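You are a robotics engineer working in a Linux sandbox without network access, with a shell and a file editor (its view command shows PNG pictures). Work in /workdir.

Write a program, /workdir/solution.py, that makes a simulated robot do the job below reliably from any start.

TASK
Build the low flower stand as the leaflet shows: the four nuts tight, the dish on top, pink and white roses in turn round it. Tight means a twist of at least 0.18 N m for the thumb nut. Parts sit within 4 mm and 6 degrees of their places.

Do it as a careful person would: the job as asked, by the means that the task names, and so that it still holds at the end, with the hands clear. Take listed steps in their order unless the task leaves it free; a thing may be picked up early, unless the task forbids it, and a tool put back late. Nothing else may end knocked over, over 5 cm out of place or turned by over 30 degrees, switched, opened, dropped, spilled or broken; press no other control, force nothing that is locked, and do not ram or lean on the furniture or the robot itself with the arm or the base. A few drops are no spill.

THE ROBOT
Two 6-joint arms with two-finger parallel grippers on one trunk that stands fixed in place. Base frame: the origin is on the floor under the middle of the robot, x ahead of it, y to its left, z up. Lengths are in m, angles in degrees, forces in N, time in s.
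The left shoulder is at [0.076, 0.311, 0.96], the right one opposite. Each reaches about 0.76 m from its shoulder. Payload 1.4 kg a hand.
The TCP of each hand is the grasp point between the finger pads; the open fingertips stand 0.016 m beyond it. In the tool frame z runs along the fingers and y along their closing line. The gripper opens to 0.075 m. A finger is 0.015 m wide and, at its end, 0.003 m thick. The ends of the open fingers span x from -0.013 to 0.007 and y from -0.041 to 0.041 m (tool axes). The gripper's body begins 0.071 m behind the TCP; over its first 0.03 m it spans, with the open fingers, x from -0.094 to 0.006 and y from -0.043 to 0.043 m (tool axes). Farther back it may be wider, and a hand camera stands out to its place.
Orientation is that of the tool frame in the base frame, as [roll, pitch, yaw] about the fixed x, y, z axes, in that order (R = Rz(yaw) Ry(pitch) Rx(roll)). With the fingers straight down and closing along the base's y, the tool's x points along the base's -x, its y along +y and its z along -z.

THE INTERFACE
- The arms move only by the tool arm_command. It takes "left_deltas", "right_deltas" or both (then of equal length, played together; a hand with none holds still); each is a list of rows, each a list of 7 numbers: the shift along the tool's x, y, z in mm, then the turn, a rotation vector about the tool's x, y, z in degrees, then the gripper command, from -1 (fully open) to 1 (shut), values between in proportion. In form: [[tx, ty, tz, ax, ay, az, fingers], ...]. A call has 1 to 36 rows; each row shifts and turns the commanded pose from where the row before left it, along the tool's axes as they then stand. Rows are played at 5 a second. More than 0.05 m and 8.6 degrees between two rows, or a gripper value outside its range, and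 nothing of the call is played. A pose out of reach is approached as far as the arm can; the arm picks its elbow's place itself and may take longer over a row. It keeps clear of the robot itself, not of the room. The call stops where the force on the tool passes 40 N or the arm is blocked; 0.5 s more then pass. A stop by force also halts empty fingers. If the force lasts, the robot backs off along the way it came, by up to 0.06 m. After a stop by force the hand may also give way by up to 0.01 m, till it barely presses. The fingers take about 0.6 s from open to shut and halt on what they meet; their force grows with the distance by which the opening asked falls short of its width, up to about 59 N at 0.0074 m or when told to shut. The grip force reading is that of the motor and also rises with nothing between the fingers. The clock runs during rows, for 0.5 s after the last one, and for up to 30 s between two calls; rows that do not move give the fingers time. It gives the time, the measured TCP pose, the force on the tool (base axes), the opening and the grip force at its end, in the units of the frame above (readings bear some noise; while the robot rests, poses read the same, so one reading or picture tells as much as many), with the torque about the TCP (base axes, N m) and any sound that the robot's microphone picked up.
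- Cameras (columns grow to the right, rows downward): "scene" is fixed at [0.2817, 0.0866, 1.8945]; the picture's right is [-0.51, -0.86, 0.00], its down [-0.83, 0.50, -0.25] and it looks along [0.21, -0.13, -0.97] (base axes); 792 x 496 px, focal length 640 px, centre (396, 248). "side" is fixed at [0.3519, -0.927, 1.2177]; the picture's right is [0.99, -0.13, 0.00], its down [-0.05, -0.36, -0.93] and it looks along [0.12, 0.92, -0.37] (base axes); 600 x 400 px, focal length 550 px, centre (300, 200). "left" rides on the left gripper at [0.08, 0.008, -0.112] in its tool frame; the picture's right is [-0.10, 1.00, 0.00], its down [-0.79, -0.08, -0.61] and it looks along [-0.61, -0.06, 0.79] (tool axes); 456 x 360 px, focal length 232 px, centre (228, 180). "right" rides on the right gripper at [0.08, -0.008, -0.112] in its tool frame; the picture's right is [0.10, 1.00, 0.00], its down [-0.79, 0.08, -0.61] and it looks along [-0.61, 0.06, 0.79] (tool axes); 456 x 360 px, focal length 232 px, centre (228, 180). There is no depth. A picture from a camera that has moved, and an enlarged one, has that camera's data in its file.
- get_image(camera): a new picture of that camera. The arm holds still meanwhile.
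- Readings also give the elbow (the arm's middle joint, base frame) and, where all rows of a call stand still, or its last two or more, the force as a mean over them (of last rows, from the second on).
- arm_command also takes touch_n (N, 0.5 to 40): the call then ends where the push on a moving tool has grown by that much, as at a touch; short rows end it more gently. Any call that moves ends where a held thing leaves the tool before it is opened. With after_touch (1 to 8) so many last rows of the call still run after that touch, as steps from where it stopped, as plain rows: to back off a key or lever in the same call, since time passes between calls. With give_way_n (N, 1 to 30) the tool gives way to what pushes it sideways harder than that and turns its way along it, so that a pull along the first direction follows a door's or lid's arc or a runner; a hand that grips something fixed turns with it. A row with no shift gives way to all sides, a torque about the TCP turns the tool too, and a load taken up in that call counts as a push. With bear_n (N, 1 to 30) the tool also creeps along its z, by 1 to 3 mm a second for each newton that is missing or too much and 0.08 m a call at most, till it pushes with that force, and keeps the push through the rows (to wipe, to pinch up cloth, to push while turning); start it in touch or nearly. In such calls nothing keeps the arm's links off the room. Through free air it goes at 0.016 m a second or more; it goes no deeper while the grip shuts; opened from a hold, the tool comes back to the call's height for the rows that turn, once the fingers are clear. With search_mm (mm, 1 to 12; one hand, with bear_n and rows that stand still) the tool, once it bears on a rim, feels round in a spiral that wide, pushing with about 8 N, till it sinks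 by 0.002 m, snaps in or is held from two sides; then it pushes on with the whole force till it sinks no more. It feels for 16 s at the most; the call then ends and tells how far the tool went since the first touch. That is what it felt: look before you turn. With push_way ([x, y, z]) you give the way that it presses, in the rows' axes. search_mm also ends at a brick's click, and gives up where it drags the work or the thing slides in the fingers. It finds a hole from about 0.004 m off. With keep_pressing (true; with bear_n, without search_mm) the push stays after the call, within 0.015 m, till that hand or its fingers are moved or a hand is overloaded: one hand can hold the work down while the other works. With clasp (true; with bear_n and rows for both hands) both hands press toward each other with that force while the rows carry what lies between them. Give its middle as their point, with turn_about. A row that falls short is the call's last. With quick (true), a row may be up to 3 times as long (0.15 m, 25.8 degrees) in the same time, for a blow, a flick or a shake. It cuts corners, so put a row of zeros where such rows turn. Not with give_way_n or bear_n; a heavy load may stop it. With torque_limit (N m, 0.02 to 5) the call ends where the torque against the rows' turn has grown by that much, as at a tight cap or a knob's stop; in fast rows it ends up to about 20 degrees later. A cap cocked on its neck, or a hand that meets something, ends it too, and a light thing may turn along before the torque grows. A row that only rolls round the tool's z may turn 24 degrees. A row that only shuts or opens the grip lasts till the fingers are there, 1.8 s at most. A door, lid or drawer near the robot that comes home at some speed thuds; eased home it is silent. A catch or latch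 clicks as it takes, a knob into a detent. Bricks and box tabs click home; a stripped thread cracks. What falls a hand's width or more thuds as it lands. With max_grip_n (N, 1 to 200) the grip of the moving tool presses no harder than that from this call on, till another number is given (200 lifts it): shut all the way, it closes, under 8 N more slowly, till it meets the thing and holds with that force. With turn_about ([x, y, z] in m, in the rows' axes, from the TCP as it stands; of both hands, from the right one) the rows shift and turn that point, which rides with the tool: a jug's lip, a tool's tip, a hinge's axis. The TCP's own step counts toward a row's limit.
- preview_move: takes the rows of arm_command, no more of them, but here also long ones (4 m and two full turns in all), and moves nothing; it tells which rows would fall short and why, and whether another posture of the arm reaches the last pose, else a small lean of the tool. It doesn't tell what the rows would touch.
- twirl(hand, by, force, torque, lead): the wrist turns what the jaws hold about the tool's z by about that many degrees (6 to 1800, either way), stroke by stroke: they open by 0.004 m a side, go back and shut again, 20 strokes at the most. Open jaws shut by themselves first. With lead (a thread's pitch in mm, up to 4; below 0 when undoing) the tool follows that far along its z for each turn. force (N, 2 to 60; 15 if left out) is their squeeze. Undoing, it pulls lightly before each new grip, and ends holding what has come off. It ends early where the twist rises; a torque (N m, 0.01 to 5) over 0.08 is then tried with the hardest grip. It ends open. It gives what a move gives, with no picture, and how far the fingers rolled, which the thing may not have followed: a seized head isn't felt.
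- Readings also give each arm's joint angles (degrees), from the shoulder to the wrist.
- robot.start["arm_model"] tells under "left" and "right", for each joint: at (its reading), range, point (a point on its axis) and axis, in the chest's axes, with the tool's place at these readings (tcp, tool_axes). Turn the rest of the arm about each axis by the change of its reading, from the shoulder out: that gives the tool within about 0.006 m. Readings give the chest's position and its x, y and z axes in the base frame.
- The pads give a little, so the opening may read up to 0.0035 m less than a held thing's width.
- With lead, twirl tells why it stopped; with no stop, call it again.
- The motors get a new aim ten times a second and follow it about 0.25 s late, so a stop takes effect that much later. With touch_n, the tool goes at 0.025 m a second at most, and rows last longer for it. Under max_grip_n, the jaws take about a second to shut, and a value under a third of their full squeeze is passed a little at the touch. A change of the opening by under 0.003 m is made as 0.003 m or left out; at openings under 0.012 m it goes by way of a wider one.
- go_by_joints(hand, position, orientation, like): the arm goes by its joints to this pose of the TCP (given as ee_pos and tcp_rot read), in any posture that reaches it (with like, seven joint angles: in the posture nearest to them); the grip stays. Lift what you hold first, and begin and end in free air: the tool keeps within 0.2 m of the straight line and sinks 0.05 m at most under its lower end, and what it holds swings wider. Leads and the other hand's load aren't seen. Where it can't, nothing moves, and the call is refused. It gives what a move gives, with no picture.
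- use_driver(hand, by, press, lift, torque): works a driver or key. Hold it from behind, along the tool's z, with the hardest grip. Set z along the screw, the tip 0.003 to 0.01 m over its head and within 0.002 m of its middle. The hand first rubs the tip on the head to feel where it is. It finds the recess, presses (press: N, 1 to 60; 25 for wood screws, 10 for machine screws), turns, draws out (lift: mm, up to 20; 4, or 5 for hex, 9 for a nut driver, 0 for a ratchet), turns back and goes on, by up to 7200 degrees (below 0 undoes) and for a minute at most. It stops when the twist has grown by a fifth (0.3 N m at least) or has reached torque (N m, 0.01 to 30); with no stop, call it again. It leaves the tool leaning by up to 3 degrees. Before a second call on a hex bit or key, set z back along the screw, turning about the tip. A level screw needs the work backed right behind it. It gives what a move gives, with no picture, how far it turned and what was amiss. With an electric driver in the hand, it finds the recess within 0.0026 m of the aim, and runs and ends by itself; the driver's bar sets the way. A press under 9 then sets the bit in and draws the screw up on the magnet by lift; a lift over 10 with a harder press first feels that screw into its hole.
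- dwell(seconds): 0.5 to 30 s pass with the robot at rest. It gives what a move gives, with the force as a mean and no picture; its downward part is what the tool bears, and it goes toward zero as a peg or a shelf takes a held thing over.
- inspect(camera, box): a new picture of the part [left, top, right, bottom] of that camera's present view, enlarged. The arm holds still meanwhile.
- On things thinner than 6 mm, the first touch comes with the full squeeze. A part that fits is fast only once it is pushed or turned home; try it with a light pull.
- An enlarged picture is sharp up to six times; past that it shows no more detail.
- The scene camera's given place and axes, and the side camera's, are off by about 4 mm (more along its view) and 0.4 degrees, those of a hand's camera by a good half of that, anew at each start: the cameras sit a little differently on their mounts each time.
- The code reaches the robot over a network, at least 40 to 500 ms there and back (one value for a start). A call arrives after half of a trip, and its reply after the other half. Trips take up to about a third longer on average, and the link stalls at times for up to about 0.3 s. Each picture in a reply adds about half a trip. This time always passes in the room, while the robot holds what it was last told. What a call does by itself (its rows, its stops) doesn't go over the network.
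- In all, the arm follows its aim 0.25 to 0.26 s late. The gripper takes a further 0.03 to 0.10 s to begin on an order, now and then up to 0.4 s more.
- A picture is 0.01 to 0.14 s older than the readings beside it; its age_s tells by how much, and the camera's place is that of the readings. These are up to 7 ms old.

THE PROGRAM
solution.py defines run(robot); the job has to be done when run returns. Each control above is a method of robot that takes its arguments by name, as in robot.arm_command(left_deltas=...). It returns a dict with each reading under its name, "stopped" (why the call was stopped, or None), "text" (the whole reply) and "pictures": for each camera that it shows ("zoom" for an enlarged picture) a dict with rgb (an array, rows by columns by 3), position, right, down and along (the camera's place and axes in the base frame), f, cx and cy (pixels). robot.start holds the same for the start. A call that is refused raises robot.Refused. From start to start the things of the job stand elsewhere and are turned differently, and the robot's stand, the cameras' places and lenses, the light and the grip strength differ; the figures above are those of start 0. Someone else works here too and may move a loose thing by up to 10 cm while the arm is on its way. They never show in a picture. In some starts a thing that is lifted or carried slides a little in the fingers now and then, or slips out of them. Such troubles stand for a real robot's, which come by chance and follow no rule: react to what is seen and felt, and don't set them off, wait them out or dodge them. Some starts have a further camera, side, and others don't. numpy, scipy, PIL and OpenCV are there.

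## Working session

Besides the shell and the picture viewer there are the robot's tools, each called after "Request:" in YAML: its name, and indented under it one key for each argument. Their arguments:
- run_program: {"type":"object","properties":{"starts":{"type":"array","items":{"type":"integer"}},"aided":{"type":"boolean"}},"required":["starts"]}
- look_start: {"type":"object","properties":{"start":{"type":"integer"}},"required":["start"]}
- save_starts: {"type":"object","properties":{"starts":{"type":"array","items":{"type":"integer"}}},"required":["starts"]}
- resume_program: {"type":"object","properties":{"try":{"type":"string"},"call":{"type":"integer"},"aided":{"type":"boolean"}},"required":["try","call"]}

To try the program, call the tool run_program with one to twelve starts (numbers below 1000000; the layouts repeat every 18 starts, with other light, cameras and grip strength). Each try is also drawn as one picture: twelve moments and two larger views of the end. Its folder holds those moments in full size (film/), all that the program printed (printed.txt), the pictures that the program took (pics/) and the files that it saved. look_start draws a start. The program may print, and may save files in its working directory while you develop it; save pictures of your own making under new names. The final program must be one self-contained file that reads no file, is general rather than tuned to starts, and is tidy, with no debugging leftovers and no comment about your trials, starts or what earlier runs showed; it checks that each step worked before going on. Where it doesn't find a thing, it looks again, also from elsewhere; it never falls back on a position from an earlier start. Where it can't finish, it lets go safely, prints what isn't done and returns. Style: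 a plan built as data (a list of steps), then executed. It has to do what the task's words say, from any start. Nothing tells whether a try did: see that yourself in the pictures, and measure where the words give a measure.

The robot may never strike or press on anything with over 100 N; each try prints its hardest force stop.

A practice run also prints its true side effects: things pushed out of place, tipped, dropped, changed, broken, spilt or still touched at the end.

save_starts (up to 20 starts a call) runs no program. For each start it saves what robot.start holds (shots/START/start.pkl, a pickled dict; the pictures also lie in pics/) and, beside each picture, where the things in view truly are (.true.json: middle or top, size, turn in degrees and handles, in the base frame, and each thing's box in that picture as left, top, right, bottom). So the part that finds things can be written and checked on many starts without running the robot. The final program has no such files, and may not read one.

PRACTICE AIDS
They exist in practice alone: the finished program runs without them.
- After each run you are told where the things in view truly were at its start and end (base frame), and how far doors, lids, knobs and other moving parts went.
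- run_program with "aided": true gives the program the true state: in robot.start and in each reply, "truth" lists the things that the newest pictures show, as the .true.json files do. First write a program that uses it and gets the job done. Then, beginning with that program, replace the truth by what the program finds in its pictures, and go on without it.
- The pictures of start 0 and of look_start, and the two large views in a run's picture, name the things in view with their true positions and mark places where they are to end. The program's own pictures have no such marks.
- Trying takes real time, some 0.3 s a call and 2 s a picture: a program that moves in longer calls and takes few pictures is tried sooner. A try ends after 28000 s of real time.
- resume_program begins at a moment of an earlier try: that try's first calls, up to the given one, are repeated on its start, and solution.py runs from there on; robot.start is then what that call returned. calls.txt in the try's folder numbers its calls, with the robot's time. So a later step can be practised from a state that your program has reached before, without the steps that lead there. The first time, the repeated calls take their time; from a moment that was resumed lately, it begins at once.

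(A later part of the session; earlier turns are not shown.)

```bash
cd /workdir; ls; wc -l dev/*.py; cat mk.sh; cat dev/geo.py dev/vis.py
```

```text
dev
mk.sh
mont.py
pics
runs
shots
solution.py
start0
   215 dev/arm.py
    79 dev/chain.py
    94 dev/dbg.py
    58 dev/dims.py
    13 dev/e1.py
     3 dev/e10.py
    20 dev/e11.py
    37 dev/e12.py
    40 dev/e2.py
    31 dev/e3.py
    33 dev/e4.py
     9 dev/e5.py
    44 dev/e6.py
    29 dev/e7.py
    32 dev/e8.py
     6 dev/e9.py
    75 dev/find.py
    91 dev/geo.py
    72 dev/off.py
   101 dev/parts.py
   461 dev/room.py
   350 dev/vis.py
   619 dev/work.py
   233 dev/work_old.py
  2745 total
#!/bin/bash
cd /workdir/dev; cat geo.py vis.py chain.py parts.py find.py arm.py room.py dbg.py "$@" > ../solution.py
import collections
import contextlib
import copy
import functools
import itertools
import math

import cv2
import numpy as np
from scipy.linalg import block_diag
from scipy.spatial import ConvexHull
from scipy.spatial.transform import Rotation

MM = 0.001
DEG = math.pi / 180
UP = np.array([0.0, 0.0, 1.0])


# ---------------------------------------------------------------- poses

def rot(vector):
    return cv2.Rodrigues(np.asarray(vector, float))[0]


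def rotvec(R):
    sine = np.array([R[2, 1] - R[1, 2], R[0, 2] - R[2, 0], R[1, 0] - R[0, 1]]) / 2
    size, cosine = math.sqrt(sine @ sine), (R[0, 0] + R[1, 1] + R[2, 2] - 1) / 2
    if cosine < -0.9:
        return Rotation.from_matrix(R).as_rotvec()
    return sine * (math.atan2(size, cosine) / size if size > 1e-9 else 1.0)


def pose(R, p):
    T = np.eye(4)
    T[:3, :3], T[:3, 3] = R, p
    return T


def upright(p, yaw=0.0):
    return pose(rot(UP * yaw), p)


def spun(T, degrees):
    return T @ upright((0, 0, 0), degrees * DEG)


def inv(T):
    return pose(T[:3, :3].T, -T[:3, :3].T @ T[:3, 3])


def apply(T, points):
    return np.asarray(points, float) @ T[:3, :3].T + T[:3, 3]


def shifted(T, step):
    return pose(T[:3, :3], T[:3, 3] + step)


def nudged(T, twist):
    """T shifted by twist[:3] and turned about its own origin by twist[3:], in base axes."""
    return pose(rot(twist[3:]) @ T[:3, :3], T[:3, 3] + twist[:3])


def twist_to(A, B):
    return np.concatenate([B[:3, 3] - A[:3, 3], rotvec(B[:3, :3] @ A[:3, :3].T)])


def yaw_of(T):
    return math.atan2(T[1, 0], T[0, 0])


def lean_of(T):
    return math.acos(min(1.0, T[2, 2]))


def wrap(angle, period=2 * math.pi):
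    return (angle + period / 2) % period - period / 2


def norm(v):
    return np.linalg.norm(v, axis=-1)


def unit(v):
    return v / np.maximum(norm(v), 1e-12)[..., None]


def heading(angle):
    return np.array([math.cos(angle), math.sin(angle), 0.0])


# ---------------------------------------------------------------- shapes

CORNERS = [(1, 1), (-1, 1), (-1, -1), (1, -1)]
FACETS = unit(np.array([way for way in itertools.product((-1.0, 0.0, 1.0), repeat=3) if any(way)]))


class Shape:
    """Edges that a camera can see, and convex lumps that hide edges and stand in the way."""

    def __init__(self):
        self.lines, self.rings, self.skins, self.lumps, self.hulls = [], [], [], [], []

    def lump(self, corners):
        corners = np.asarray(corners, float)
        planes = np.unique(ConvexHull(corners).equations.round(7), axis=0)
        middle = (corners.min(0) + corners.max(0)) / 2
        self.lumps.append((planes, middle, norm(corners - middle).max()))
        self.hulls.append(corners[ConvexHull(corners).simplices])
        return self

    def ball(self, middle, radius):
        self.lumps.append((np.column_stack([FACETS, -FACETS @ middle - radius]), middle, 1.15 * radius))
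        return self

    def square(self, x, y, z, half_x, half_y):
        corners = [np.array([x + a * half_x, y + b * half_y, z]) for a, b in CORNERS]
        self.lines += [(corners[i - 1], corners[i]) for i in range(4)]
        return corners

    def box(self, x, y, half_x, half_y, low, high):
        below, above = (self.square(x, y, z, half_x, half_y) for z in (low, high))
        self.lines += list(zip(below, above))
        return self.lump(below + above)

    def ring(self, x, y, z, radius):
        self.rings.append((np.array([x, y, z]), radius))
        return self

    def lathe(self, profile, x=0.0, y=0.0, outline=True):
        """A convex solid of revolution; the profile lists (radius, height) from below."""
        if outline:
            self.skins += [(np.array([x, y, 0.0]), a, b) for a, b in zip(profile, profile[1:])]
        angles = np.arange(16) * math.pi / 8
        return self.lump([(x + r * math.cos(a), y + r * math.sin(a), z) for r, z in profile for a in angles])

    def edges(self, eye, step):
        """Points on the edges as seen from eye, about step apart, and their directions."""
        points, ways = [np.zeros((0, 3))], [np.zeros((0, 3))]

        def spread(length, least=2):
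            n = int(np.clip(round(length / step), least, 48))
            return (np.arange(n) + 0.5) / n

        for a, b in self.lines:
            s = 0.1 + 0.8 * spread(math.dist(a, b))
            points.append(a + s[:, None] * (b - a))
            ways.append(np.tile(b - a, (len(s), 1)))
        for middle, radius in self.rings:
            s = 2 * math.pi * spread(2 * math.pi * radius, 10)
            points.append(middle + radius * np.stack([np.cos(s), np.sin(s), 0 * s], 1))
            ways.append(np.stack([-np.sin(s), np.cos(s), 0 * s], 1))
        for middle, (r0, z0), (r1, z1) in self.skins:
            e = eye - middle
            cosine = (r0 + (r1 - r0) * (e[2] - z0) / (z1 - z0)) / max(math.hypot(e[0], e[1]), 1e-6)
            if abs(cosine) < 1:
                s = spread(math.hypot(r1 - r0, z1 - z0), 1)
                for sign in (1, -1):
                    out = heading(math.atan2(e[1], e[0]) + sign * math.acos(cosine))
                    a, b = middle + r0 * out + z0 * UP, middle + r1 * out + z1 * UP
                    points.append(a + s[:, None] * (b - a))
                    ways.append(np.tile(b - a, (len(s), 1)))
        return np.vstack(points), unit(np.vstack(ways))

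    def bounds(self):
        """A ball round all the lumps."""
        corners = np.array([middle + sign * radius for _, middle, radius in self.lumps for sign in (1, -1)])
        centre = (corners.min(0) + corners.max(0)) / 2
        return centre, max(math.dist(middle, centre) + radius for _, middle, radius in self.lumps)

    def surface(self):
        """Points all over the lumps, the closer together the smaller the lump."""
        points = []
        for triangles, (_, _, radius) in zip(self.hulls, self.lumps):
            step = np.clip(radius / 4, 5 * MM, 11 * MM)
            spread = [triangles.reshape(-1, 3)]
            for triangle in triangles:
                n = int(norm(triangle - np.roll(triangle, 1, 0)).max() / step) + 1
                spread.append(np.array([(i, j, n - i - j) for i in range(n + 1) for j in range(n + 1 - i)]) @ triangle / n)
            spread = np.vstack(spread)
            points.append(spread[np.unique(np.round(spread / step), axis=0, return_index=True)[1]])
        return np.vstack(points)

    def size(self):
        """How far the shape reaches from its middle."""
        return norm(self.surface - (self.surface.min(0) + self.surface.max(0)) / 2).max()

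    def rested(self, R, p):
        """The pose with these axes in which the shape has its middle over p, and its lowest point level with p."""
        points = self.surface @ R.T
        return pose(R, p - np.append((points.min(0) + points.max(0))[:2] / 2, points[:, 2].min()))

    def hides(self, points, eye, margin=-0.15 * MM):
        hidden = np.zeros(len(points), bool)
        rays = eye - points
        lengths = (rays * rays).sum(1)
        for planes, middle, radius in self.lumps:
            along = np.clip(((middle - points) * rays).sum(1) / lengths, 0, 1)
            near = np.flatnonzero(~hidden & (norm(points + along[:, None] * rays - middle) < radius + abs(margin)))
            if len(near):
                height = points[near] @ planes[:, :3].T + planes[:, 3] - margin
                rate = rays[near] @ planes[:, :3].T
                t = -height / np.where(np.abs(rate) < 1e-12, 1e-12, rate)
                enter = np.where(rate < 0, t, 0).max(1)
                leave = np.where(rate >= 0, t, 1).min(1)
                hidden[near] = np.maximum(enter, 0) < np.minimum(leave, 1)
        return hidden

    def clearance(self, points, beyond):
        """A lower bound of each point's distance from the lumps; a rough one past beyond."""
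        gap = np.full(len(points), 1.0)
        for planes, middle, radius in self.lumps:
            rough = norm(points - middle) - radius
            near = rough < beyond
            if near.any():
                rough[near] = np.maximum(rough[near], (points[near] @ planes[:, :3].T + planes[:, 3]).max(1))
            gap = np.minimum(gap, rough)
        return gap


class Body:
    """A shape at a pose. With a holder it rides on that body."""

    tint, lost = None, False

    def __init__(self, name, shape, T, holder=None, margin=-0.15 * MM):
        self.name, self.shape, self.holder, self.margin = name, shape, holder, margin
        self.T = T

    @property
    def T(self):
        return self.seat if self.holder is None else self.holder.T @ self.seat

    @T.setter
    def T(self, T):
        self.seat = T if self.holder is None else inv(self.holder.T) @ T

    @property
    def p(self):
        return self.T[:3, 3]

    def ride(self, holder):
        T, self.holder = self.T, holder
        self.T = T

    def lineage(self):
        return [self] + (self.holder.lineage() if self.holder else [])


# ---------------------------------------------------------------- pictures

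PAD = 120


def camera_pose(picture):
    u, _, v = np.linalg.svd(np.column_stack([picture["right"], picture["down"], picture["along"]]))
    return pose(u @ v, picture["position"])


class View:
    """One picture. Its camera is a Body, shared by all pictures taken from that very place."""

    def __init__(self, picture, camera, screens=()):
        self.rgb = np.asarray(picture["rgb"], np.float32)
        self.smooth = cv2.GaussianBlur(self.rgb, (0, 0), 0.7)
        self.f, self.centre = picture["f"], np.array([picture["cx"], picture["cy"]]) - 0.5
        self.size = np.array(self.rgb.shape[1::-1])
        self.camera, self.screens, self.maps = camera, list(screens), None

    def project(self, points):
        c = apply(inv(self.camera.T), points)
        return self.centre + self.f * c[..., :2] / np.maximum(c[..., 2:], 1e-3)

    def pixels(self, length, point):
        """How many pixels a length at that point spans."""
        return length * self.f / norm(point - self.camera.p)

    def ray(self, pixel):
        flat = (np.asarray(pixel, float) - self.centre) / self.f
        return np.concatenate([flat, np.ones_like(flat[..., :1])], -1) @ self.camera.T[:3, :3].T

    def on_level(self, pixel, z):
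        ray = self.ray(pixel)
        return self.camera.p + ray * (z - self.camera.p[2]) / ray[..., 2:]

    def colours(self, pixels):
        pixels = np.asarray(pixels, np.float32)
        grid = pixels.reshape(pixels.shape[0], -1, 2)
        found = cv2.remap(self.smooth, grid[..., 0], grid[..., 1], cv2.INTER_CUBIC, borderMode=cv2.BORDER_REPLICATE)
        return found.reshape(*pixels.shape[:-1], 3)

    def shows(self, points, bodies, border=4):
        pixels = self.project(points)
        seen = np.all((pixels > border) & (pixels < self.size - 1 - border), 1)
        seen &= (points - self.camera.p) @ self.camera.T[:3, 2] > 0.02
        for body in itertools.chain(bodies, self.screens):
            if seen.any():
                back = inv(body.T)
                seen[seen] = ~body.shape.hides(apply(back, points[seen]), apply(back, self.camera.p), body.margin)
        return seen

    def outline(self, body, bodies, spacing=6.0):
        """The visible edge points of a body and their directions, in the body's frame."""
        eye = apply(inv(body.T), self.camera.p)
        points, ways = body.shape.edges(eye, spacing * max(norm(eye), 0.1) / self.f)
        keep = norm(np.cross(ways, unit(points - eye))) > 0.15
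        keep[keep] = self.shows(apply(body.T, points[keep]), bodies)
        return points[keep], ways[keep]

    def trace(self, body, points, ways):
        """Pixels and edge normals of such points, and how a shift of each point moves its edge."""
        R = self.camera.T[:3, :3]
        world = apply(body.T, points)
        c = (world - self.camera.p) @ R
        flat = c[:, :2] / c[:, 2:]
        d = ways @ body.T[:3, :3].T @ R
        along = unit(d[:, :2] - flat * d[:, 2:])
        normals = along[:, ::-1] * [1, -1]
        slope = np.column_stack([normals, -(normals * flat).sum(1)]) * (self.f / c[:, 2:]) @ R.T
        return self.centre + self.f * flat, normals, world, slope

    def find_edges(self, pixels, normals, reach):
        """For each pixel, how far along its normal the likeliest edge lies, and how sure that is."""
        offsets = np.arange(-int(2 * reach) - 3, int(2 * reach) + 4) * 1.0
        sideways = np.array([-1.5, 0, 1.5])[None, None, :, None] * (normals[:, ::-1] * [1, -1])[:, None, None]
        profile = self.colours(pixels[:, None, None] + offsets[None, :, None, None] * normals[:, None, None]
                               + sideways).mean(2)
        steep = norm(profile[:, 2:] - profile[:, :-2]) / 2
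        before, here, after = steep[:, :-2], steep[:, 1:-1], steep[:, 2:]
        where = offsets[2:-2] + 0.5 * (before - after) / np.minimum(before - 2 * here + after, -1e-6)
        sure = here ** 2 / (here ** 2 + 6.0 ** 2) * ((here >= before) & (here > after) & (here > 2.5))
        best = np.argmax(sure * np.exp(-0.5 * (where / reach) ** 2) * (1 + here / 100), 1)
        rows = np.arange(len(pixels))
        return np.where(sure[rows, best] > 0, where[rows, best], 99.0), sure[rows, best]

    def edge_maps(self):
        """For twelve directions, how much each pixel looks like an edge with that normal."""
        if self.maps is None:
            dx, dy = (cv2.Sobel(self.smooth, cv2.CV_32F, *d, scale=1 / 8) for d in ((1, 0), (0, 1)))
            xx, xy, yy = (dx * dx).sum(2), (dx * dy).sum(2), (dy * dy).sum(2)
            self.maps = []
            for k in range(12):
                c, s = math.cos(k * math.pi / 12), math.sin(k * math.pi / 12)
                power = np.maximum(c * c * xx + 2 * c * s * xy + s * s * yy, 0)
                fits = power / (power + 8.0 ** 2) * (power / (xx + yy + 1e-3)) ** 3
                fits = cv2.GaussianBlur(fits, (0, 0), 0.8) - 0.7 * cv2.GaussianBlur(fits, (0, 0), 4.0)
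                self.maps.append(np.pad(fits, PAD))
        return self.maps

    def best_shift(self, pixels, normals, reach):
        """The shift of up to reach pixels that lays these edges best on the picture's, and its score."""
        reach = int(min(reach, PAD - 20))
        maps = self.edge_maps()
        bins = np.round(np.arctan2(normals[:, 1], normals[:, 0]) * 12 / math.pi).astype(int) % 12
        score = np.zeros((2 * reach + 1, 2 * reach + 1), np.float32)
        corners = np.clip(np.round(pixels), -19, self.size + 18).astype(int) + PAD - reach
        for k, (x, y) in zip(bins, corners):
            score += maps[k][y:y + 2 * reach + 1, x:x + 2 * reach + 1]
        y, x = np.mgrid[-reach:reach + 1, -reach:reach + 1]
        score *= 1 - 0.15 * (x ** 2 + y ** 2) / reach ** 2
        best = np.unravel_index(np.argmax(score), score.shape)
        return np.array([x[best], y[best]], float), float(score[best])


def doubt(shift, turn, height=None, lean=None):
    """The covariance of a pose in base axes, from standard deviations in mm and degrees."""
    height, lean = shift if height is None else height, turn if lean is None else lean
    return np.diag([shift * MM, shift * MM, height * MM, lean * DEG, lean * DEG, turn * DEG]) ** 2


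def fit(views, targets, bodies, free, reaches=(4, 3, 2, 1.5, 1.2, 1.0), first=None):
    """Move the free bodies till the targets' edges lie on those in the views.

    free maps each to the doubt of its first seat. Returns, for each view and target, how many
    edge points are in sight and how many of them were found.
    """
    slots = {body: slice(6 * i, 6 * i + 6) for i, body in enumerate(free)}
    first = first or {body: body.seat for body in free}
    trust = block_diag(*[np.linalg.inv(covariance) for covariance in free.values()])
    for turn, reach in enumerate(reaches):
        if turn % 2 == 0:
            outlines = {(v, b): v.outline(b, bodies) for v in views for b in targets}
        matches = []
        for (view, body), (points, ways) in outlines.items():
            if len(points):
                pixels, normals, _, _ = view.trace(body, points, ways)
                offsets, sure = view.find_edges(pixels, normals, reach)
                matches.append((view, body, points, ways, pixels + offsets[:, None] * normals, sure))
        for _ in range(2):
            H = trust.copy()
            g = trust @ np.concatenate([twist_to(body.T, body.T @ inv(body.seat) @ first[body]) for body in free])
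            counts = {}
            for view, body, points, ways, found, sure in matches:
                pixels, normals, world, slope = view.trace(body, points, ways)
                error = ((found - pixels) * normals).sum(1)
                weight = sure / (1 + (error / (0.5 * reach)) ** 2) ** 2 / 0.7 ** 2
                A = np.zeros((len(points), len(trust)))
                for movers, sign in ((body.lineage(), 1), (view.camera.lineage(), -1)):
                    for mover in filter(slots.get, movers):
                        A[:, slots[mover]] += sign * np.hstack([slope, np.cross(world - mover.p, slope)])
                H += A.T @ (A * weight[:, None])
                g += A.T @ (weight * error)
                counts[view, body] = (len(points), int(((np.abs(error) < 1.0) & (sure > 0.2)).sum()))
            step = np.linalg.solve(H, g)
            for body, slot in slots.items():
                body.T = nudged(body.T, step[slot])
    covariance = np.linalg.inv(H)
    for body, slot in slots.items():
        body.doubt = covariance[slot, slot]
    return counts


def seek(view, mover, covariance, targets, bodies, reach, guesses=None, tries=1):
    """Move one body till the targets lie on their edges, which may be up to reach pixels from a guess."""
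    first, centre, found = mover.seat, mover.p, []
    outlines = [(b, *view.outline(b, bodies, 5.0)) for b in targets]
    if sum(len(points) for _, points, _ in outlines) < 8:
        return 0, 0
    for mover.T in guesses or [mover.T]:
        traces = [view.trace(*outline) for outline in outlines]
        pixels, normals, world = (np.vstack([t[i] for t in traces]) for i in range(3))
        shift, score = view.best_shift(pixels, normals, reach)
        point, sign = world.mean(0), -1 if mover in view.camera.lineage() else 1
        slopes = (view.project(point + MM * np.eye(3)) - view.project(point)).T / MM
        A = sign * np.hstack([slopes, np.cross(point - centre, slopes)])
        found.append((score, nudged(mover.T, covariance @ A.T @ np.linalg.solve(A @ covariance @ A.T + np.eye(2), shift))))
    results = []
    for _, mover.T in sorted(found, key=lambda f: -f[0])[:tries]:
        counts = fit([view], targets, bodies, {mover: covariance}, (3, 2.5, 2, 1.5, 1.2, 1), {mover: first})
        results.append((tally(counts), mover.seat, mover.doubt))
    count, mover.seat, mover.doubt = max(results, key=lambda r: r[0][1])
    return count


def tally(counts, view=None, body=None):
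    """Edge points in sight and edge points found, of one view or body or of all."""
    rows = [n for (v, b), n in counts.items() if view in (None, v) and body in (None, b)]
    return sum(n[0] for n in rows), sum(n[1] for n in rows)
```

```bash
cd /workdir; cat dev/chain.py dev/parts.py
```

```text
# ---------------------------------------------------------------- kinematics

JOINTS = [0, 1, 3, 4, 5, 6]
AXES = np.eye(3)[[2, 1, 1, 1, 2, 0]]
STRAIGHT = np.array([0, 0, 90, 0, 90, 0]) * DEG


def hand(azimuth, tilt, p):
    """A tool pose whose fingers close level and lean by tilt from straight down toward azimuth."""
    return pose(rot(UP * azimuth) @ rot([0, -tilt, 0]) @ np.diag([-1.0, 1.0, -1.0]), p)


def turned(axis, angle):
    c, s = math.cos(angle), math.sin(angle)
    if axis[2]:
        return np.array([[c, -s, 0], [s, c, 0], [0, 0, 1]])
    if axis[1]:
        return np.array([[c, 0, s], [0, 1, 0], [-s, 0, c]])
    return np.array([[1, 0, 0], [0, c, -s], [0, s, c]])


class Chain:
    """An arm's links. Angles count from the posture with the forearm and the fingers straight ahead."""

    def __init__(self, model, chest):
        points, axes = np.array(model["point"])[JOINTS] + chest, unit(np.array(model["axis"])[JOINTS])
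        T = np.eye(4)
        for i, change in enumerate(STRAIGHT - np.array(model["at"])[JOINTS] * DEG):
            R = rot(axes[i] * change)
            joint = pose(R, points[i] - R @ points[i])
            points[i], axes[i] = apply(T, points[i]), T[:3, :3] @ axes[i]
            T = T @ joint
        tcp = apply(T, np.array(model["tcp"]) + chest)
        self.signs = np.round((axes * AXES).sum(1))
        self.limits = np.sort((np.array(model["range"])[JOINTS] * DEG - STRAIGHT[:, None]) * self.signs[:, None])
        points[0, 2], points[:, 1], points[4, 2] = points[1, 2], points[0, 1], points[5, 2]
        points[5] = points[4]
        self.origin = points[0]
        self.links = np.diff(np.vstack([points, tcp]), axis=0)
        self.ahead = hand(0, math.pi / 2, np.zeros(3))[:3, :3]

    def frames(self, q):
        """The joints' places followed by the TCP, the joints' axes, and the tool's axes."""
        R, points, axes = np.eye(3), [self.origin], []
        for axis, angle, link in zip(AXES, q, self.links):
            R = R @ turned(axis, angle)
            axes.append(R @ axis)
            points.append(points[-1] + R @ link)
        return np.array(points), np.array(axes), R @ self.ahead

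    def tool(self, q):
        points, _, R = self.frames(q)
        return pose(R, points[-1])

    def jacobian(self, q, point=None):
        points, axes, _ = self.frames(q)
        return np.vstack([np.cross(axes, (points[-1] if point is None else point) - points[:-1]).T, axes.T])

    def angles(self, T):
        """The elbow-up joint angles for a tool pose; the elbow is straight if it lies too far."""
        R = T[:3, :3] @ self.ahead.T
        wrist = T[:3, 3] - R @ self.links[5] - self.origin
        swing = math.atan2(wrist[1], wrist[0])
        R = turned(AXES[0], -swing) @ R
        pitch, yaw = math.atan2(-R[2, 0], R[0, 0]), math.asin(max(-1, min(1, R[1, 0])))
        reach = (complex(math.hypot(wrist[0], wrist[1]) - self.links[0, 0], -wrist[2])
                 - complex(self.links[3, 0], -self.links[3, 2]) * complex(math.cos(pitch), math.sin(pitch)))
        upper, fore = (complex(link[0], -link[2]) for link in self.links[1:3])
        cosine = (abs(reach) ** 2 - abs(upper) ** 2 - abs(fore) ** 2) / (2 * abs(upper * fore))
        elbow = math.acos(max(-1, min(1, cosine))) - np.angle(fore / upper)
        shoulder = np.angle(reach / (upper + fore * complex(math.cos(elbow), math.sin(elbow))))
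        return np.array([swing, shoulder, elbow, wrap(pitch - shoulder - elbow), yaw, math.atan2(-R[1, 2], R[1, 1])])

    def leeway(self, q):
        """The least angle between a joint and its end, or between the elbow and its stretched state."""
        stretched = -math.atan2(self.links[2, 0], self.links[2, 2])
        return min((q - self.limits[:, 0]).min(), (self.limits[:, 1] - q).min(), (q[2] - stretched - 14 * DEG) / 2)




# ---------------------------------------------------------------- the kit, in mm

def turned_part(profile, shape=None, outline=True):
    return (shape or Shape()).lathe(np.array(profile) * MM, outline=outline)


def block(half_x, half_y, height):
    return Shape().box(0, 0, half_x * MM, half_y * MM, 0, height * MM)


TABLE = 0.74
SOCKETS = [np.array([a * 66, b * 66, 0]) * MM for a, b in CORNERS]
HOLES = [58 * MM * heading((22.5 + 45 * k) * DEG) for k in range(8)]
POST_SLOTS = [np.array([x, 0, 8]) * MM for x in (-81, -27, 27, 81)]
ROSE_SLOTS = [np.array([x, y, 8]) * MM for x in (-90, -30, 30, 90) for y in (-30, 30)]
SOCKET_TOP, SOCKET_FLOOR, SHOULDER, STUD_TIP = 40 * MM, 4 * MM, 170 * MM, 184 * MM
PLATE_TOP, BOSS_TOP, FOAM, STEM_DEPTH = 3 * MM, 23 * MM, 58 * MM, 26 * MM
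THREAD, PITCH = 6 * MM, 1 * MM
# N m as the motors read it: the 0.18 that is asked for, and a margin for their friction that one reading or two need
TIGHT, FAIRLY_TIGHT = 0.33, 0.25


def base_shape():
    shape = block(82.5, 82.5, 20)
    for x, y, _ in SOCKETS:
        shape.box(x, y, 11 * MM, 11 * MM, 20 * MM, SOCKET_TOP).square(x, y, SOCKET_TOP, 6.15 * MM, 6.15 * MM)
    return shape


def plate_shape():
    shape = turned_part([(18, 3), (18, 18.5), (14.7, 23)], block(80, 80, 3))
    shape.ring(0, 0, PLATE_TOP, 18 * MM).ring(0, 0, BOSS_TOP, 14.7 * MM)
    for x, y, _ in SOCKETS:
        shape.ring(x, y, PLATE_TOP, 3.75 * MM)
    return shape


def dish_shape():
    shape = Shape()
    for profile in ([(33.8, 0), (33.8, 21)], [(62, 22), (68.7, 28), (79.1, 58)], [(12, 58), (12, 80.7)],
                    [(14.8, 80.7), (17.8, 88.5)]):
        turned_part(profile, shape)
    turned_part([(17.8, 88.5), (20, 95), (10, 104)], shape, outline=False)
    for radius, z in ((33.8, 0), (79.2, 58.7), (75.7, 58.7), (12, 58), (14.8, 80.7)):
        shape.ring(0, 0, z * MM, radius * MM)
    for x, y, _ in HOLES:
        shape.ring(x, y, FOAM, 4 * MM)
    return shape


def rose_shape():
    shape = turned_part([(14.6, 36.6), (16.3, 43)], turned_part([(3.3, 0.5), (3.3, 36.6)]))
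    turned_part([(16.3, 43), (19, 49), (10, 57)], shape, outline=False)
    return shape.ring(0, 0, 0, 2.7 * MM).ring(0, 0, 36.6 * MM, 14.6 * MM)


def nut_shape():
    shape = turned_part([(12.4, 0), (12.4, 13.3), (10.9, 16.8), (6.4, 20.6), (2, 22)])
    return shape.ring(0, 0, 0, 12.4 * MM).ring(0, 0, 13.3 * MM, 12.4 * MM)


def post_shape():
    shape = Shape().box(0, 0, 6 * MM, 6 * MM, 1 * MM, SHOULDER)
    shape.square(0, 0, 0, 5 * MM, 5 * MM)
    return turned_part([(2.9, 170), (2.9, 180), (0.8, 184)], shape)


def leaflet_shape():
    shape = Shape()
    left, right = (np.array([(0, y, 0), (102, y, 280), (204, y, 0)]) * MM for y in (207, -207))
    shape.lines += [(left[0], right[0]), (left[0], left[1]), (right[0], right[1]), (left[1], right[1])]
    return shape.lump(np.vstack([left, right]))


SHAPES = {"base": base_shape(), "plate": plate_shape(), "dish": dish_shape(), "rose": rose_shape(), "nut": nut_shape(),
          "post": post_shape(), "post rack": block(110, 30, 41), "rose rack": block(115.5, 52.7, 28),
          "leaflet": leaflet_shape()}
# The leans (degrees) at which a loose part comes to rest, first the one at which it is set down.
RESTS = {"post": (90, 0), "plate": (0, 10, 20, 32), "nut": (0, 90), "dish": (0, 39), "rose": (72, 0, 180)}

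TRUNK = Body("trunk", Shape().box(0, 0, 0.176, 0.44, 0.5, 0.868).box(0.06, 0.305, 0.054, 0.054, 0.86, 1.02)
             .box(0.06, -0.305, 0.054, 0.054, 0.86, 1.02), np.eye(4))


@functools.lru_cache(maxsize=None)
def gripper_shape(opening):
    """The fingers, their carriers and the housing in the tool frame, at an opening in whole mm."""
    shape = Shape()
    for side in (1, -1):
        def corners(*rows):
            return [np.array([x, side * (opening / 2 + y), z]) * MM for x, y, z in rows]
        tip = corners((6.2, 0, 15), (-5.7, 0, 15), (6.2, 2.9, 15), (-5.7, 2.9, 15))
        knee = corners((-27.5, 0, -14), (5.9, 7.8, -11.4), (6, 0, -14), (-27.5, 5, -14))
        root = corners((5.8, 26, -54.5), (6, 0, -55), (-80, 0, -55), (-80, 22, -55))
        shape.lump(tip + knee).lump(knee + root)
        shape.lines += [(tip[0], tip[1]), (tip[1], knee[0]), (tip[2], knee[1]), (knee[1], root[0]), (tip[0], tip[2])]
    for half, near, far in ((max(opening / 2 + 28, 45), -55, -71), (45, -71, -101)):
        shape.lump(np.array(list(itertools.product((-94, 7), (-half, half), (near, far)))) * MM)
    return shape
```

```bash
cd /workdir; cat dev/find.py
```

```text
# ---------------------------------------------------------------- spotting things by their colours

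GRID = np.stack(np.meshgrid(np.arange(0.05, 1.0, 0.003), np.arange(-0.75, 0.8, 0.003), indexing="ij"), -1)


def ramp(x, low, high):
    return np.clip((x - low) / (high - low), 0, 1)


def tints(rgb):
    """How much each place of a view from above looks like each tint."""
    r, g, b = np.moveaxis(rgb, -1, 0)
    bright = np.maximum((r + g + b) / 3, 1)
    ground = cv2.morphologyEx(cv2.GaussianBlur(bright, (0, 0), 2), cv2.MORPH_OPEN, np.ones((61, 61)))
    light, warm = ramp(bright / ground, 1.3, 1.7), ramp((r - b) / bright, 0.16, 0.34)
    dark = (1 - light) * (1 - warm)
    return {"dark": dark * ramp(ground, 170, 140), "any": 1 - dark, "gold": 0.4 * (1 - dark) + 0.6 * warm,
            "pale": light * (1 - ramp((r - b) / bright, 0.18, 0.3)), "green": ramp((2 * g - r - b) / bright, 0.35, 0.55),
            "bright": ramp(bright / np.percentile(bright, 25), 1.3, 1.7)}


def oblong(half_x, half_y, n):
    """Points round an oblong, n a side."""
    s = np.linspace(-1, 1, n, endpoint=False)
    one = np.ones(n)
    return np.vstack([np.column_stack(side) for side in ((s, one), (one, -s), (-s, -one), (-one, s))]) * [half_x, half_y]


def circle(radius, n):
    return np.array([radius * heading(2 * math.pi * k / n)[:2] for k in range(n)])


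def patch(half_x, half_y, rim):
    inside = np.vstack([oblong(half_x - 7, half_y - 7, 7), oblong(0.6 * half_x, 0.3 * half_y, 2)])
    return inside, oblong(half_x + rim, half_y + rim, 6)


# name: tint, level (mm), angle after which it looks the same (degrees), points of that tint, points on the table
LOOKS = {
    "dish": ("green", 58, 0, np.vstack([circle(68, 16), circle(42, 8)]), circle(90, 20)),
    "plate": ("any", 3, 90, *patch(80, 80, 8)),
    "base": ("pale", 20, 90, np.vstack([oblong(74, 40, 3), oblong(40, 74, 3)]), oblong(92, 92, 6)),
    "rose rack": ("any", 24, 180, *patch(115, 52, 15)),
    "post rack": ("gold", 32, 180, *patch(112, 31, 12)),
    "leaflet": ("bright", 0, 360, np.array([(12, y) for y in range(-190, 191, 38)]),
                np.array([(-12, y) for y in range(-200, 201, 80)] + [(x, y) for x in range(10, 41, 6) for y in (-245, 245)])),
    "nut": ("gold", 12, 0, np.vstack([circle(7, 8), circle(3, 4)]), circle(20, 12)),
}


def spot(view, name, known, where=True):
    """Scores and poses at which a thing may stand on the table, in what the known bodies leave in sight."""
    tint, level, period, inside, outside = LOOKS[name]
    points = np.dstack([GRID, np.full(GRID.shape[:2], TABLE + level * MM)])
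    maps = tints(view.colours(view.project(points)))
    coarse = points[::2, ::2]
    seen = view.shows(coarse.reshape(-1, 3), known).reshape(coarse.shape[:2]).astype(np.uint8)
    seen = cv2.erode(cv2.resize(seen, GRID.shape[1::-1], interpolation=cv2.INTER_NEAREST), np.ones((3, 3))) > 0
    layers = [(np.pad(np.where(seen, maps[t], unseen), 90).astype(np.float32), offsets)
              for t, unseen, offsets in ((tint, 0.2, inside), ("dark", 0.7, outside))]
    yaws = np.arange(-period / 2, period / 2 + 0.1, 4) * DEG
    scores = np.full((len(yaws), *seen.shape), -1, np.float32)
    for score, yaw in zip(scores, yaws):
        for layer, offsets in layers:
            cells = np.round(offsets @ rot(UP * yaw)[:2, :2].T / 3).astype(int) + 90
            score += sum(layer[i:i + len(score), j:j + score.shape[1]] for i, j in cells) / len(cells)
        score[:] = cv2.GaussianBlur(score, (0, 0), 1.0)
    best, found = np.where(where, scores.max(0), -1), []
    while len(found) < 4 and best.max() > max([0.45] + [score - 0.3 for score, _ in found]):
        i, j = np.unravel_index(np.argmax(best), best.shape)
        found.append((float(best[i, j]), upright((*GRID[i, j], TABLE), yaws[np.argmax(scores[:, i, j])])))
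        best[norm(GRID - GRID[i, j]) < 0.8 * np.median(norm(outside)) * MM] = -1
    return found
```

```bash
cd /workdir; cat dev/arm.py
```

```text
# ---------------------------------------------------------------- an arm

STIFFNESS = np.array([75.0, 75.0, 75.0, 10.0, 10.0, 10.0])
FRICTION = np.array([0.25, 0.8, 0.6, 0.65, 0.35, 0.45]) * DEG
SHIVER = FRICTION * [1, 1, -1, 1, -1, 1]
LINK_WEIGHTS = [14.0, 10.0, 4.5, 4.0, 6.0]
WIDE = 75 * MM
WANDER = doubt(1.0, 0.15)


class Trouble(Exception):
    """A step did not work."""


class Arm:
    """Moves one arm, and learns from pictures how far its hand lies from where the motors put it."""

    def __init__(self, robot, side):
        self.robot, self.side, self.sign = robot, side, 1 if side == "left" else -1
        self.chain = Chain(robot.start["arm_model"][side], np.array(robot.start["chest position"]))
        # joint offsets, sag of three joints for each N m, shift of the shoulder, wander of the hand
        self.errors = np.zeros(18)
        self.doubt = block_diag(np.diag(np.array([0.7, 1, 1, 2.5, 2, 2.5, 0.08, 0.15, 0.4]) * DEG) ** 2,
                                np.eye(3) * (7 * MM) ** 2, WANDER)
        self.hand = Body(side + " hand", None, np.eye(4), margin=1 * MM)
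        self.links = Body(side + " arm", None, np.eye(4), margin=8 * MM)
        self.bodies = [self.hand, self.links]
        self.held, self.load, self.slide, self.empty = None, 0.0, 0.0, 0.0
        self.trim, self.q, self.fingers, self.reply = np.zeros(6), None, -1.0, None
        self.note(robot.start)
        mount = inv(self.reading) @ camera_pose(robot.start["pictures"][side])
        self.camera = Body(side, None, self.hand.T @ mount, self.hand)
        self.rest = hand(self.sign * 50 * DEG, 70 * DEG, (0.27, self.sign * 0.54, 1.1))
        self.aim, self.in_step, self.rows = self.q, False, []
        self.draw_links()

    def note(self, reply):
        """Take in the readings of a reply."""
        self.reading = pose(Rotation.from_euler("xyz", reply[self.side + "_tcp_rot"], degrees=True).as_matrix(),
                            reply[self.side + "_ee_pos"])
        q = self.chain.angles(self.reading)
        keep = np.ones(18)
        keep[12:] = 0.97 * math.exp(-norm(q - self.q) / 0.3) if self.q is not None else 0
        self.errors *= keep
        self.doubt *= np.outer(keep, keep)
        self.doubt[12:, 12:] += (1 - keep[-1] ** 2) * WANDER
        self.q, self.opening = q, reply[self.side + "_opening"]
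        self.wrench = np.concatenate([reply[self.side + "_contact_force"], reply[self.side + "_ft_torque"]])
        self.hand.shape, self.hand.T = gripper_shape(round(self.opening / MM)), self.pose_at(q)

    def balls(self, q):
        """Middles and radii of balls that cover the links and the camera, in the base frame."""
        (_, shoulder, elbow, pitch, wrist, _, tcp), axes, R = self.chain.frames(q + self.errors[:6])
        eye, strut = self.camera.seat[:3, 3] - 12 * MM * self.camera.seat[:3, 2], np.array([-0.02, 0, -0.121])
        rows = [(shoulder + s * (elbow - shoulder), 0.05) for s in (0.2, 0.4, 0.6, 0.8, 1)]
        rows += [(elbow + s * (pitch - elbow), 0.05) for s in (0.2, 0.4, 0.6, 0.8, 1)]
        rows += [(wrist, 0.04), (wrist + 0.06 * axes[4], 0.045), (wrist + 0.045 * R[:, 2], 0.04), (tcp + R @ eye, 0.016)]
        rows += [(tcp + R @ (strut + s * (eye - strut)), 0.008) for s in np.linspace(0, 0.85, 7)]
        return np.array([p for p, _ in rows]) + self.errors[9:12], np.array([r for _, r in rows])

    def draw_links(self):
        self.links.shape = Shape()
        for middle, radius in zip(*self.balls(self.q)):
            self.links.shape.ball(middle, radius)

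    def burden(self, q):
        """The torques that gravity puts on the shoulder, elbow and wrist."""
        points, axes, _ = self.chain.frames(q)
        middles = np.vstack([(points[1:4] + points[2:5]) / 2, points[4], (points[5] + points[6]) / 2, points[6]])
        weights = np.array(LINK_WEIGHTS + [self.load])
        return np.array([weights[j - 1:] @ (middles[j - 1:] - points[j]) @ np.cross(axes[j], UP) for j in (1, 2, 3)])

    def pose_at(self, q):
        """Where the hand truly is when the motors read q."""
        q = q + self.errors[:6] + np.pad(self.errors[6:9] * self.burden(q), (1, 2))
        return nudged(shifted(self.chain.tool(q), self.errors[9:12]), self.errors[12:])

    def solve(self, T):
        """The readings at which the hand truly is at T."""
        q = self.chain.angles(nudged(shifted(T, -self.errors[9:12]), -self.errors[12:])) - self.errors[:6]
        return q - np.pad(self.errors[6:9] * self.burden(q), (1, 2))

    def sway(self):
        """How the hand's pose changes with the errors."""
        J = self.chain.jacobian(self.q + self.errors[:6])
        return np.hstack([J, J[:, 1:4] * self.burden(self.q), np.eye(6)[:, :3], np.eye(6)])

    def hand_doubt(self):
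        return self.sway() @ self.doubt @ self.sway().T

    def learn(self):
        """Take over the pose and the doubt that a fit has given the hand."""
        before = self.hand_doubt()
        gain = self.doubt @ self.sway().T @ np.linalg.inv(before)
        self.errors += gain @ twist_to(self.pose_at(self.q), self.hand.T)
        self.doubt -= gain @ (before - self.hand.doubt) @ gain.T
        self.doubt[12:, 12:] += doubt(0.3, 0.06)
        self.hand.T = self.pose_at(self.q)
        self.draw_links()

    def offset(self, q, force=(0, 0, 0)):
        """How far past q the motors must aim to bear the load and to push with that force."""
        return self.trim + self.chain.jacobian(q)[:3].T @ (self.load * UP + force) / STIFFNESS

    def bear(self, steps, point, dither=1.0, **options):
        """Go through (hand pose, force) steps, pushing at a point of the tool frame and shivering against the friction."""
        aims = []
        for i, (T, force) in enumerate(steps):
            q = self.solve(T)
            J = self.chain.jacobian(q, apply(self.chain.tool(q), point))
            aims.append(q + self.offset(q) + 1.1 * J[:3].T @ force / STIFFNESS + (-1) ** i * dither * SHIVER)
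        return self.play(aims, **options)

    def play(self, aims, later=False, **options):
        """Send the motors through these aims, now or with the next ones. Returns why they were stopped, if they were."""
        here = self.chain.tool(self.aim)
        for aim in np.clip(aims, *(self.chain.limits + [1 * DEG, -1 * DEG]).T):
            steps = twist_to(here, self.chain.tool(aim))
            n = int(max(norm(steps[:3]) / 0.046, norm(steps[3:]) / (8.1 * DEG)) / (3 if options.get("quick") else 1)) + 1
            for k in range(1, n + 1):
                there = self.chain.tool(self.aim + (aim - self.aim) * k / n)
                step, here = inv(here) @ there, there
                self.rows.append([*(step[:3, 3] / MM).round(6).tolist(), *(rotvec(step[:3, :3]) / DEG).round(6).tolist(), self.fingers])
            self.aim = aim
        while self.rows and not later:
            rows, self.rows = self.rows[:36], self.rows[36:]
            self.reply = self.robot.arm_command(**{self.side + "_deltas": rows}, **options)
            self.note(self.reply)
            self.draw_links()
            stop = self.reply["stopped"] or next((key for key in self.reply if "out of reach" in key), None)
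            if stop:
                self.aim, self.in_step, self.rows = self.q, False, []
            if self.held and (self.opening < self.empty or "left the tool" in str(stop)):
                part, self.rows = self.held, []
                self.release(None)
                part.lost = True
                raise Trouble(f"the {part.name} has slipped out of the fingers")
            if stop:
                return stop
        return None

    def get_in_step(self, anyway=False):
        """Rows are relative, so the motors' aim is set anew to a known one after a stop, and now and then."""
        if anyway or not self.in_step:
            aim = self.q + self.offset(self.q)
            T = self.chain.tool(aim)
            with contextlib.suppress(self.robot.Refused):
                self.note(self.robot.go_by_joints(hand=self.side, position=T[:3, 3].tolist(), orientation=Rotation.from_matrix(
                    T[:3, :3]).as_euler("xyz", degrees=True).tolist()))
                self.aim, self.in_step = aim, True

    def follow(self, path, pace=0.03, force=(0, 0, 0), **options):
        """Go along joint poses, easing in and out, at up to pace m a row and ahead of the friction."""
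        path = np.array(path)
        tools = [self.chain.tool(q) for q in path]
        steps = np.array([twist_to(a, b) for a, b in zip(tools, tools[1:])])
        lengths = np.cumsum(np.concatenate([[0], np.hypot(norm(steps[:, :3]), 0.25 * norm(steps[:, 3:])) + 1e-9]))
        n = int(1.25 * lengths[-1] / pace) + 2
        s = np.linspace(0, 1, n + 1)
        s = (s - 0.09 * np.sin(2 * math.pi * s)) * lengths[-1]
        qs = np.column_stack([np.interp(s, lengths, path[:, j]) for j in range(6)])
        ahead = FRICTION * np.tanh(np.diff(qs, axis=0) * min(n, 6) / (0.25 * DEG))
        return self.play([q + self.offset(q, force) + lead for q, lead in zip(qs[1:], ahead)], **options)

    def line(self, start, end):
        steps = twist_to(start, end)
        n = int(norm(steps[:3]) / 0.01 + norm(steps[3:]) / 0.05) + 2
        return [self.solve(nudged(start, s * steps)) for s in np.linspace(0, 1, n)]

    def glide(self, T, pace=0.008, **options):
        return self.follow(self.line(self.hand.T, T), pace, **options)

    def shiver(self, q, force=(0, 0, 0), size=1.6, rows=10):
        """Come to rest at q by a dying shiver, which leaves no joint stuck far from its aim."""
        aim = q + self.offset(q, force)
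        return self.play([aim + (-1) ** i * a * SHIVER for i, a in enumerate(np.linspace(size, 0.3, rows))] + [aim])

    def settle(self, T, within=1.0 * MM, tries=4, centre=np.eye(4)):
        """Bring the hand to T in free air."""
        q = self.solve(T)
        for attempt in range(tries):
            miss = twist_to(self.hand.T @ centre, T @ centre)
            LOG('   settle', miss / U)
            if math.hypot(norm(miss[:2]), 0.3 * miss[2]) < within and norm(miss[3:]) < 0.7 * DEG:
                break
            if attempt and norm(miss[:3]) > 5 * MM:
                self.trim = np.zeros(6)
                self.get_in_step(anyway=True)
            self.shiver(q)
            self.learn_trim(q)

    def learn_trim(self, q):
        self.trim = np.clip(self.trim + 0.5 * (q - self.q), -2 * FRICTION, 2 * FRICTION)

    def open_to(self, opening, later=False):
        self.get_in_step()
        self.fingers = float(np.clip(1 - 2 * opening / WIDE, -1, 1))
        self.play([self.aim], later)

    def shut(self, force):
        self.fingers = 1.0
        self.play([self.q + self.offset(self.q)] * 3, max_grip_n=force)

    def carry(self, part, grip):
        """Take on a gripped part. The fingers are asked to close no farther than its squeeze needs."""
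        part.ride(self.hand)
        asked = self.opening - max(3.5, grip.squeeze / 8) * MM if self.opening > 20 * MM else 0
        self.fingers, self.empty = 1 - 2 * asked / WIDE, max(self.opening - 4 * MM, asked + 0.7 * MM)
        self.held, self.load, self.slide = part, grip.weight, grip.slide * MM

    def release(self, holder):
        self.held.ride(holder)
        self.held, self.load = None, 0.0
```

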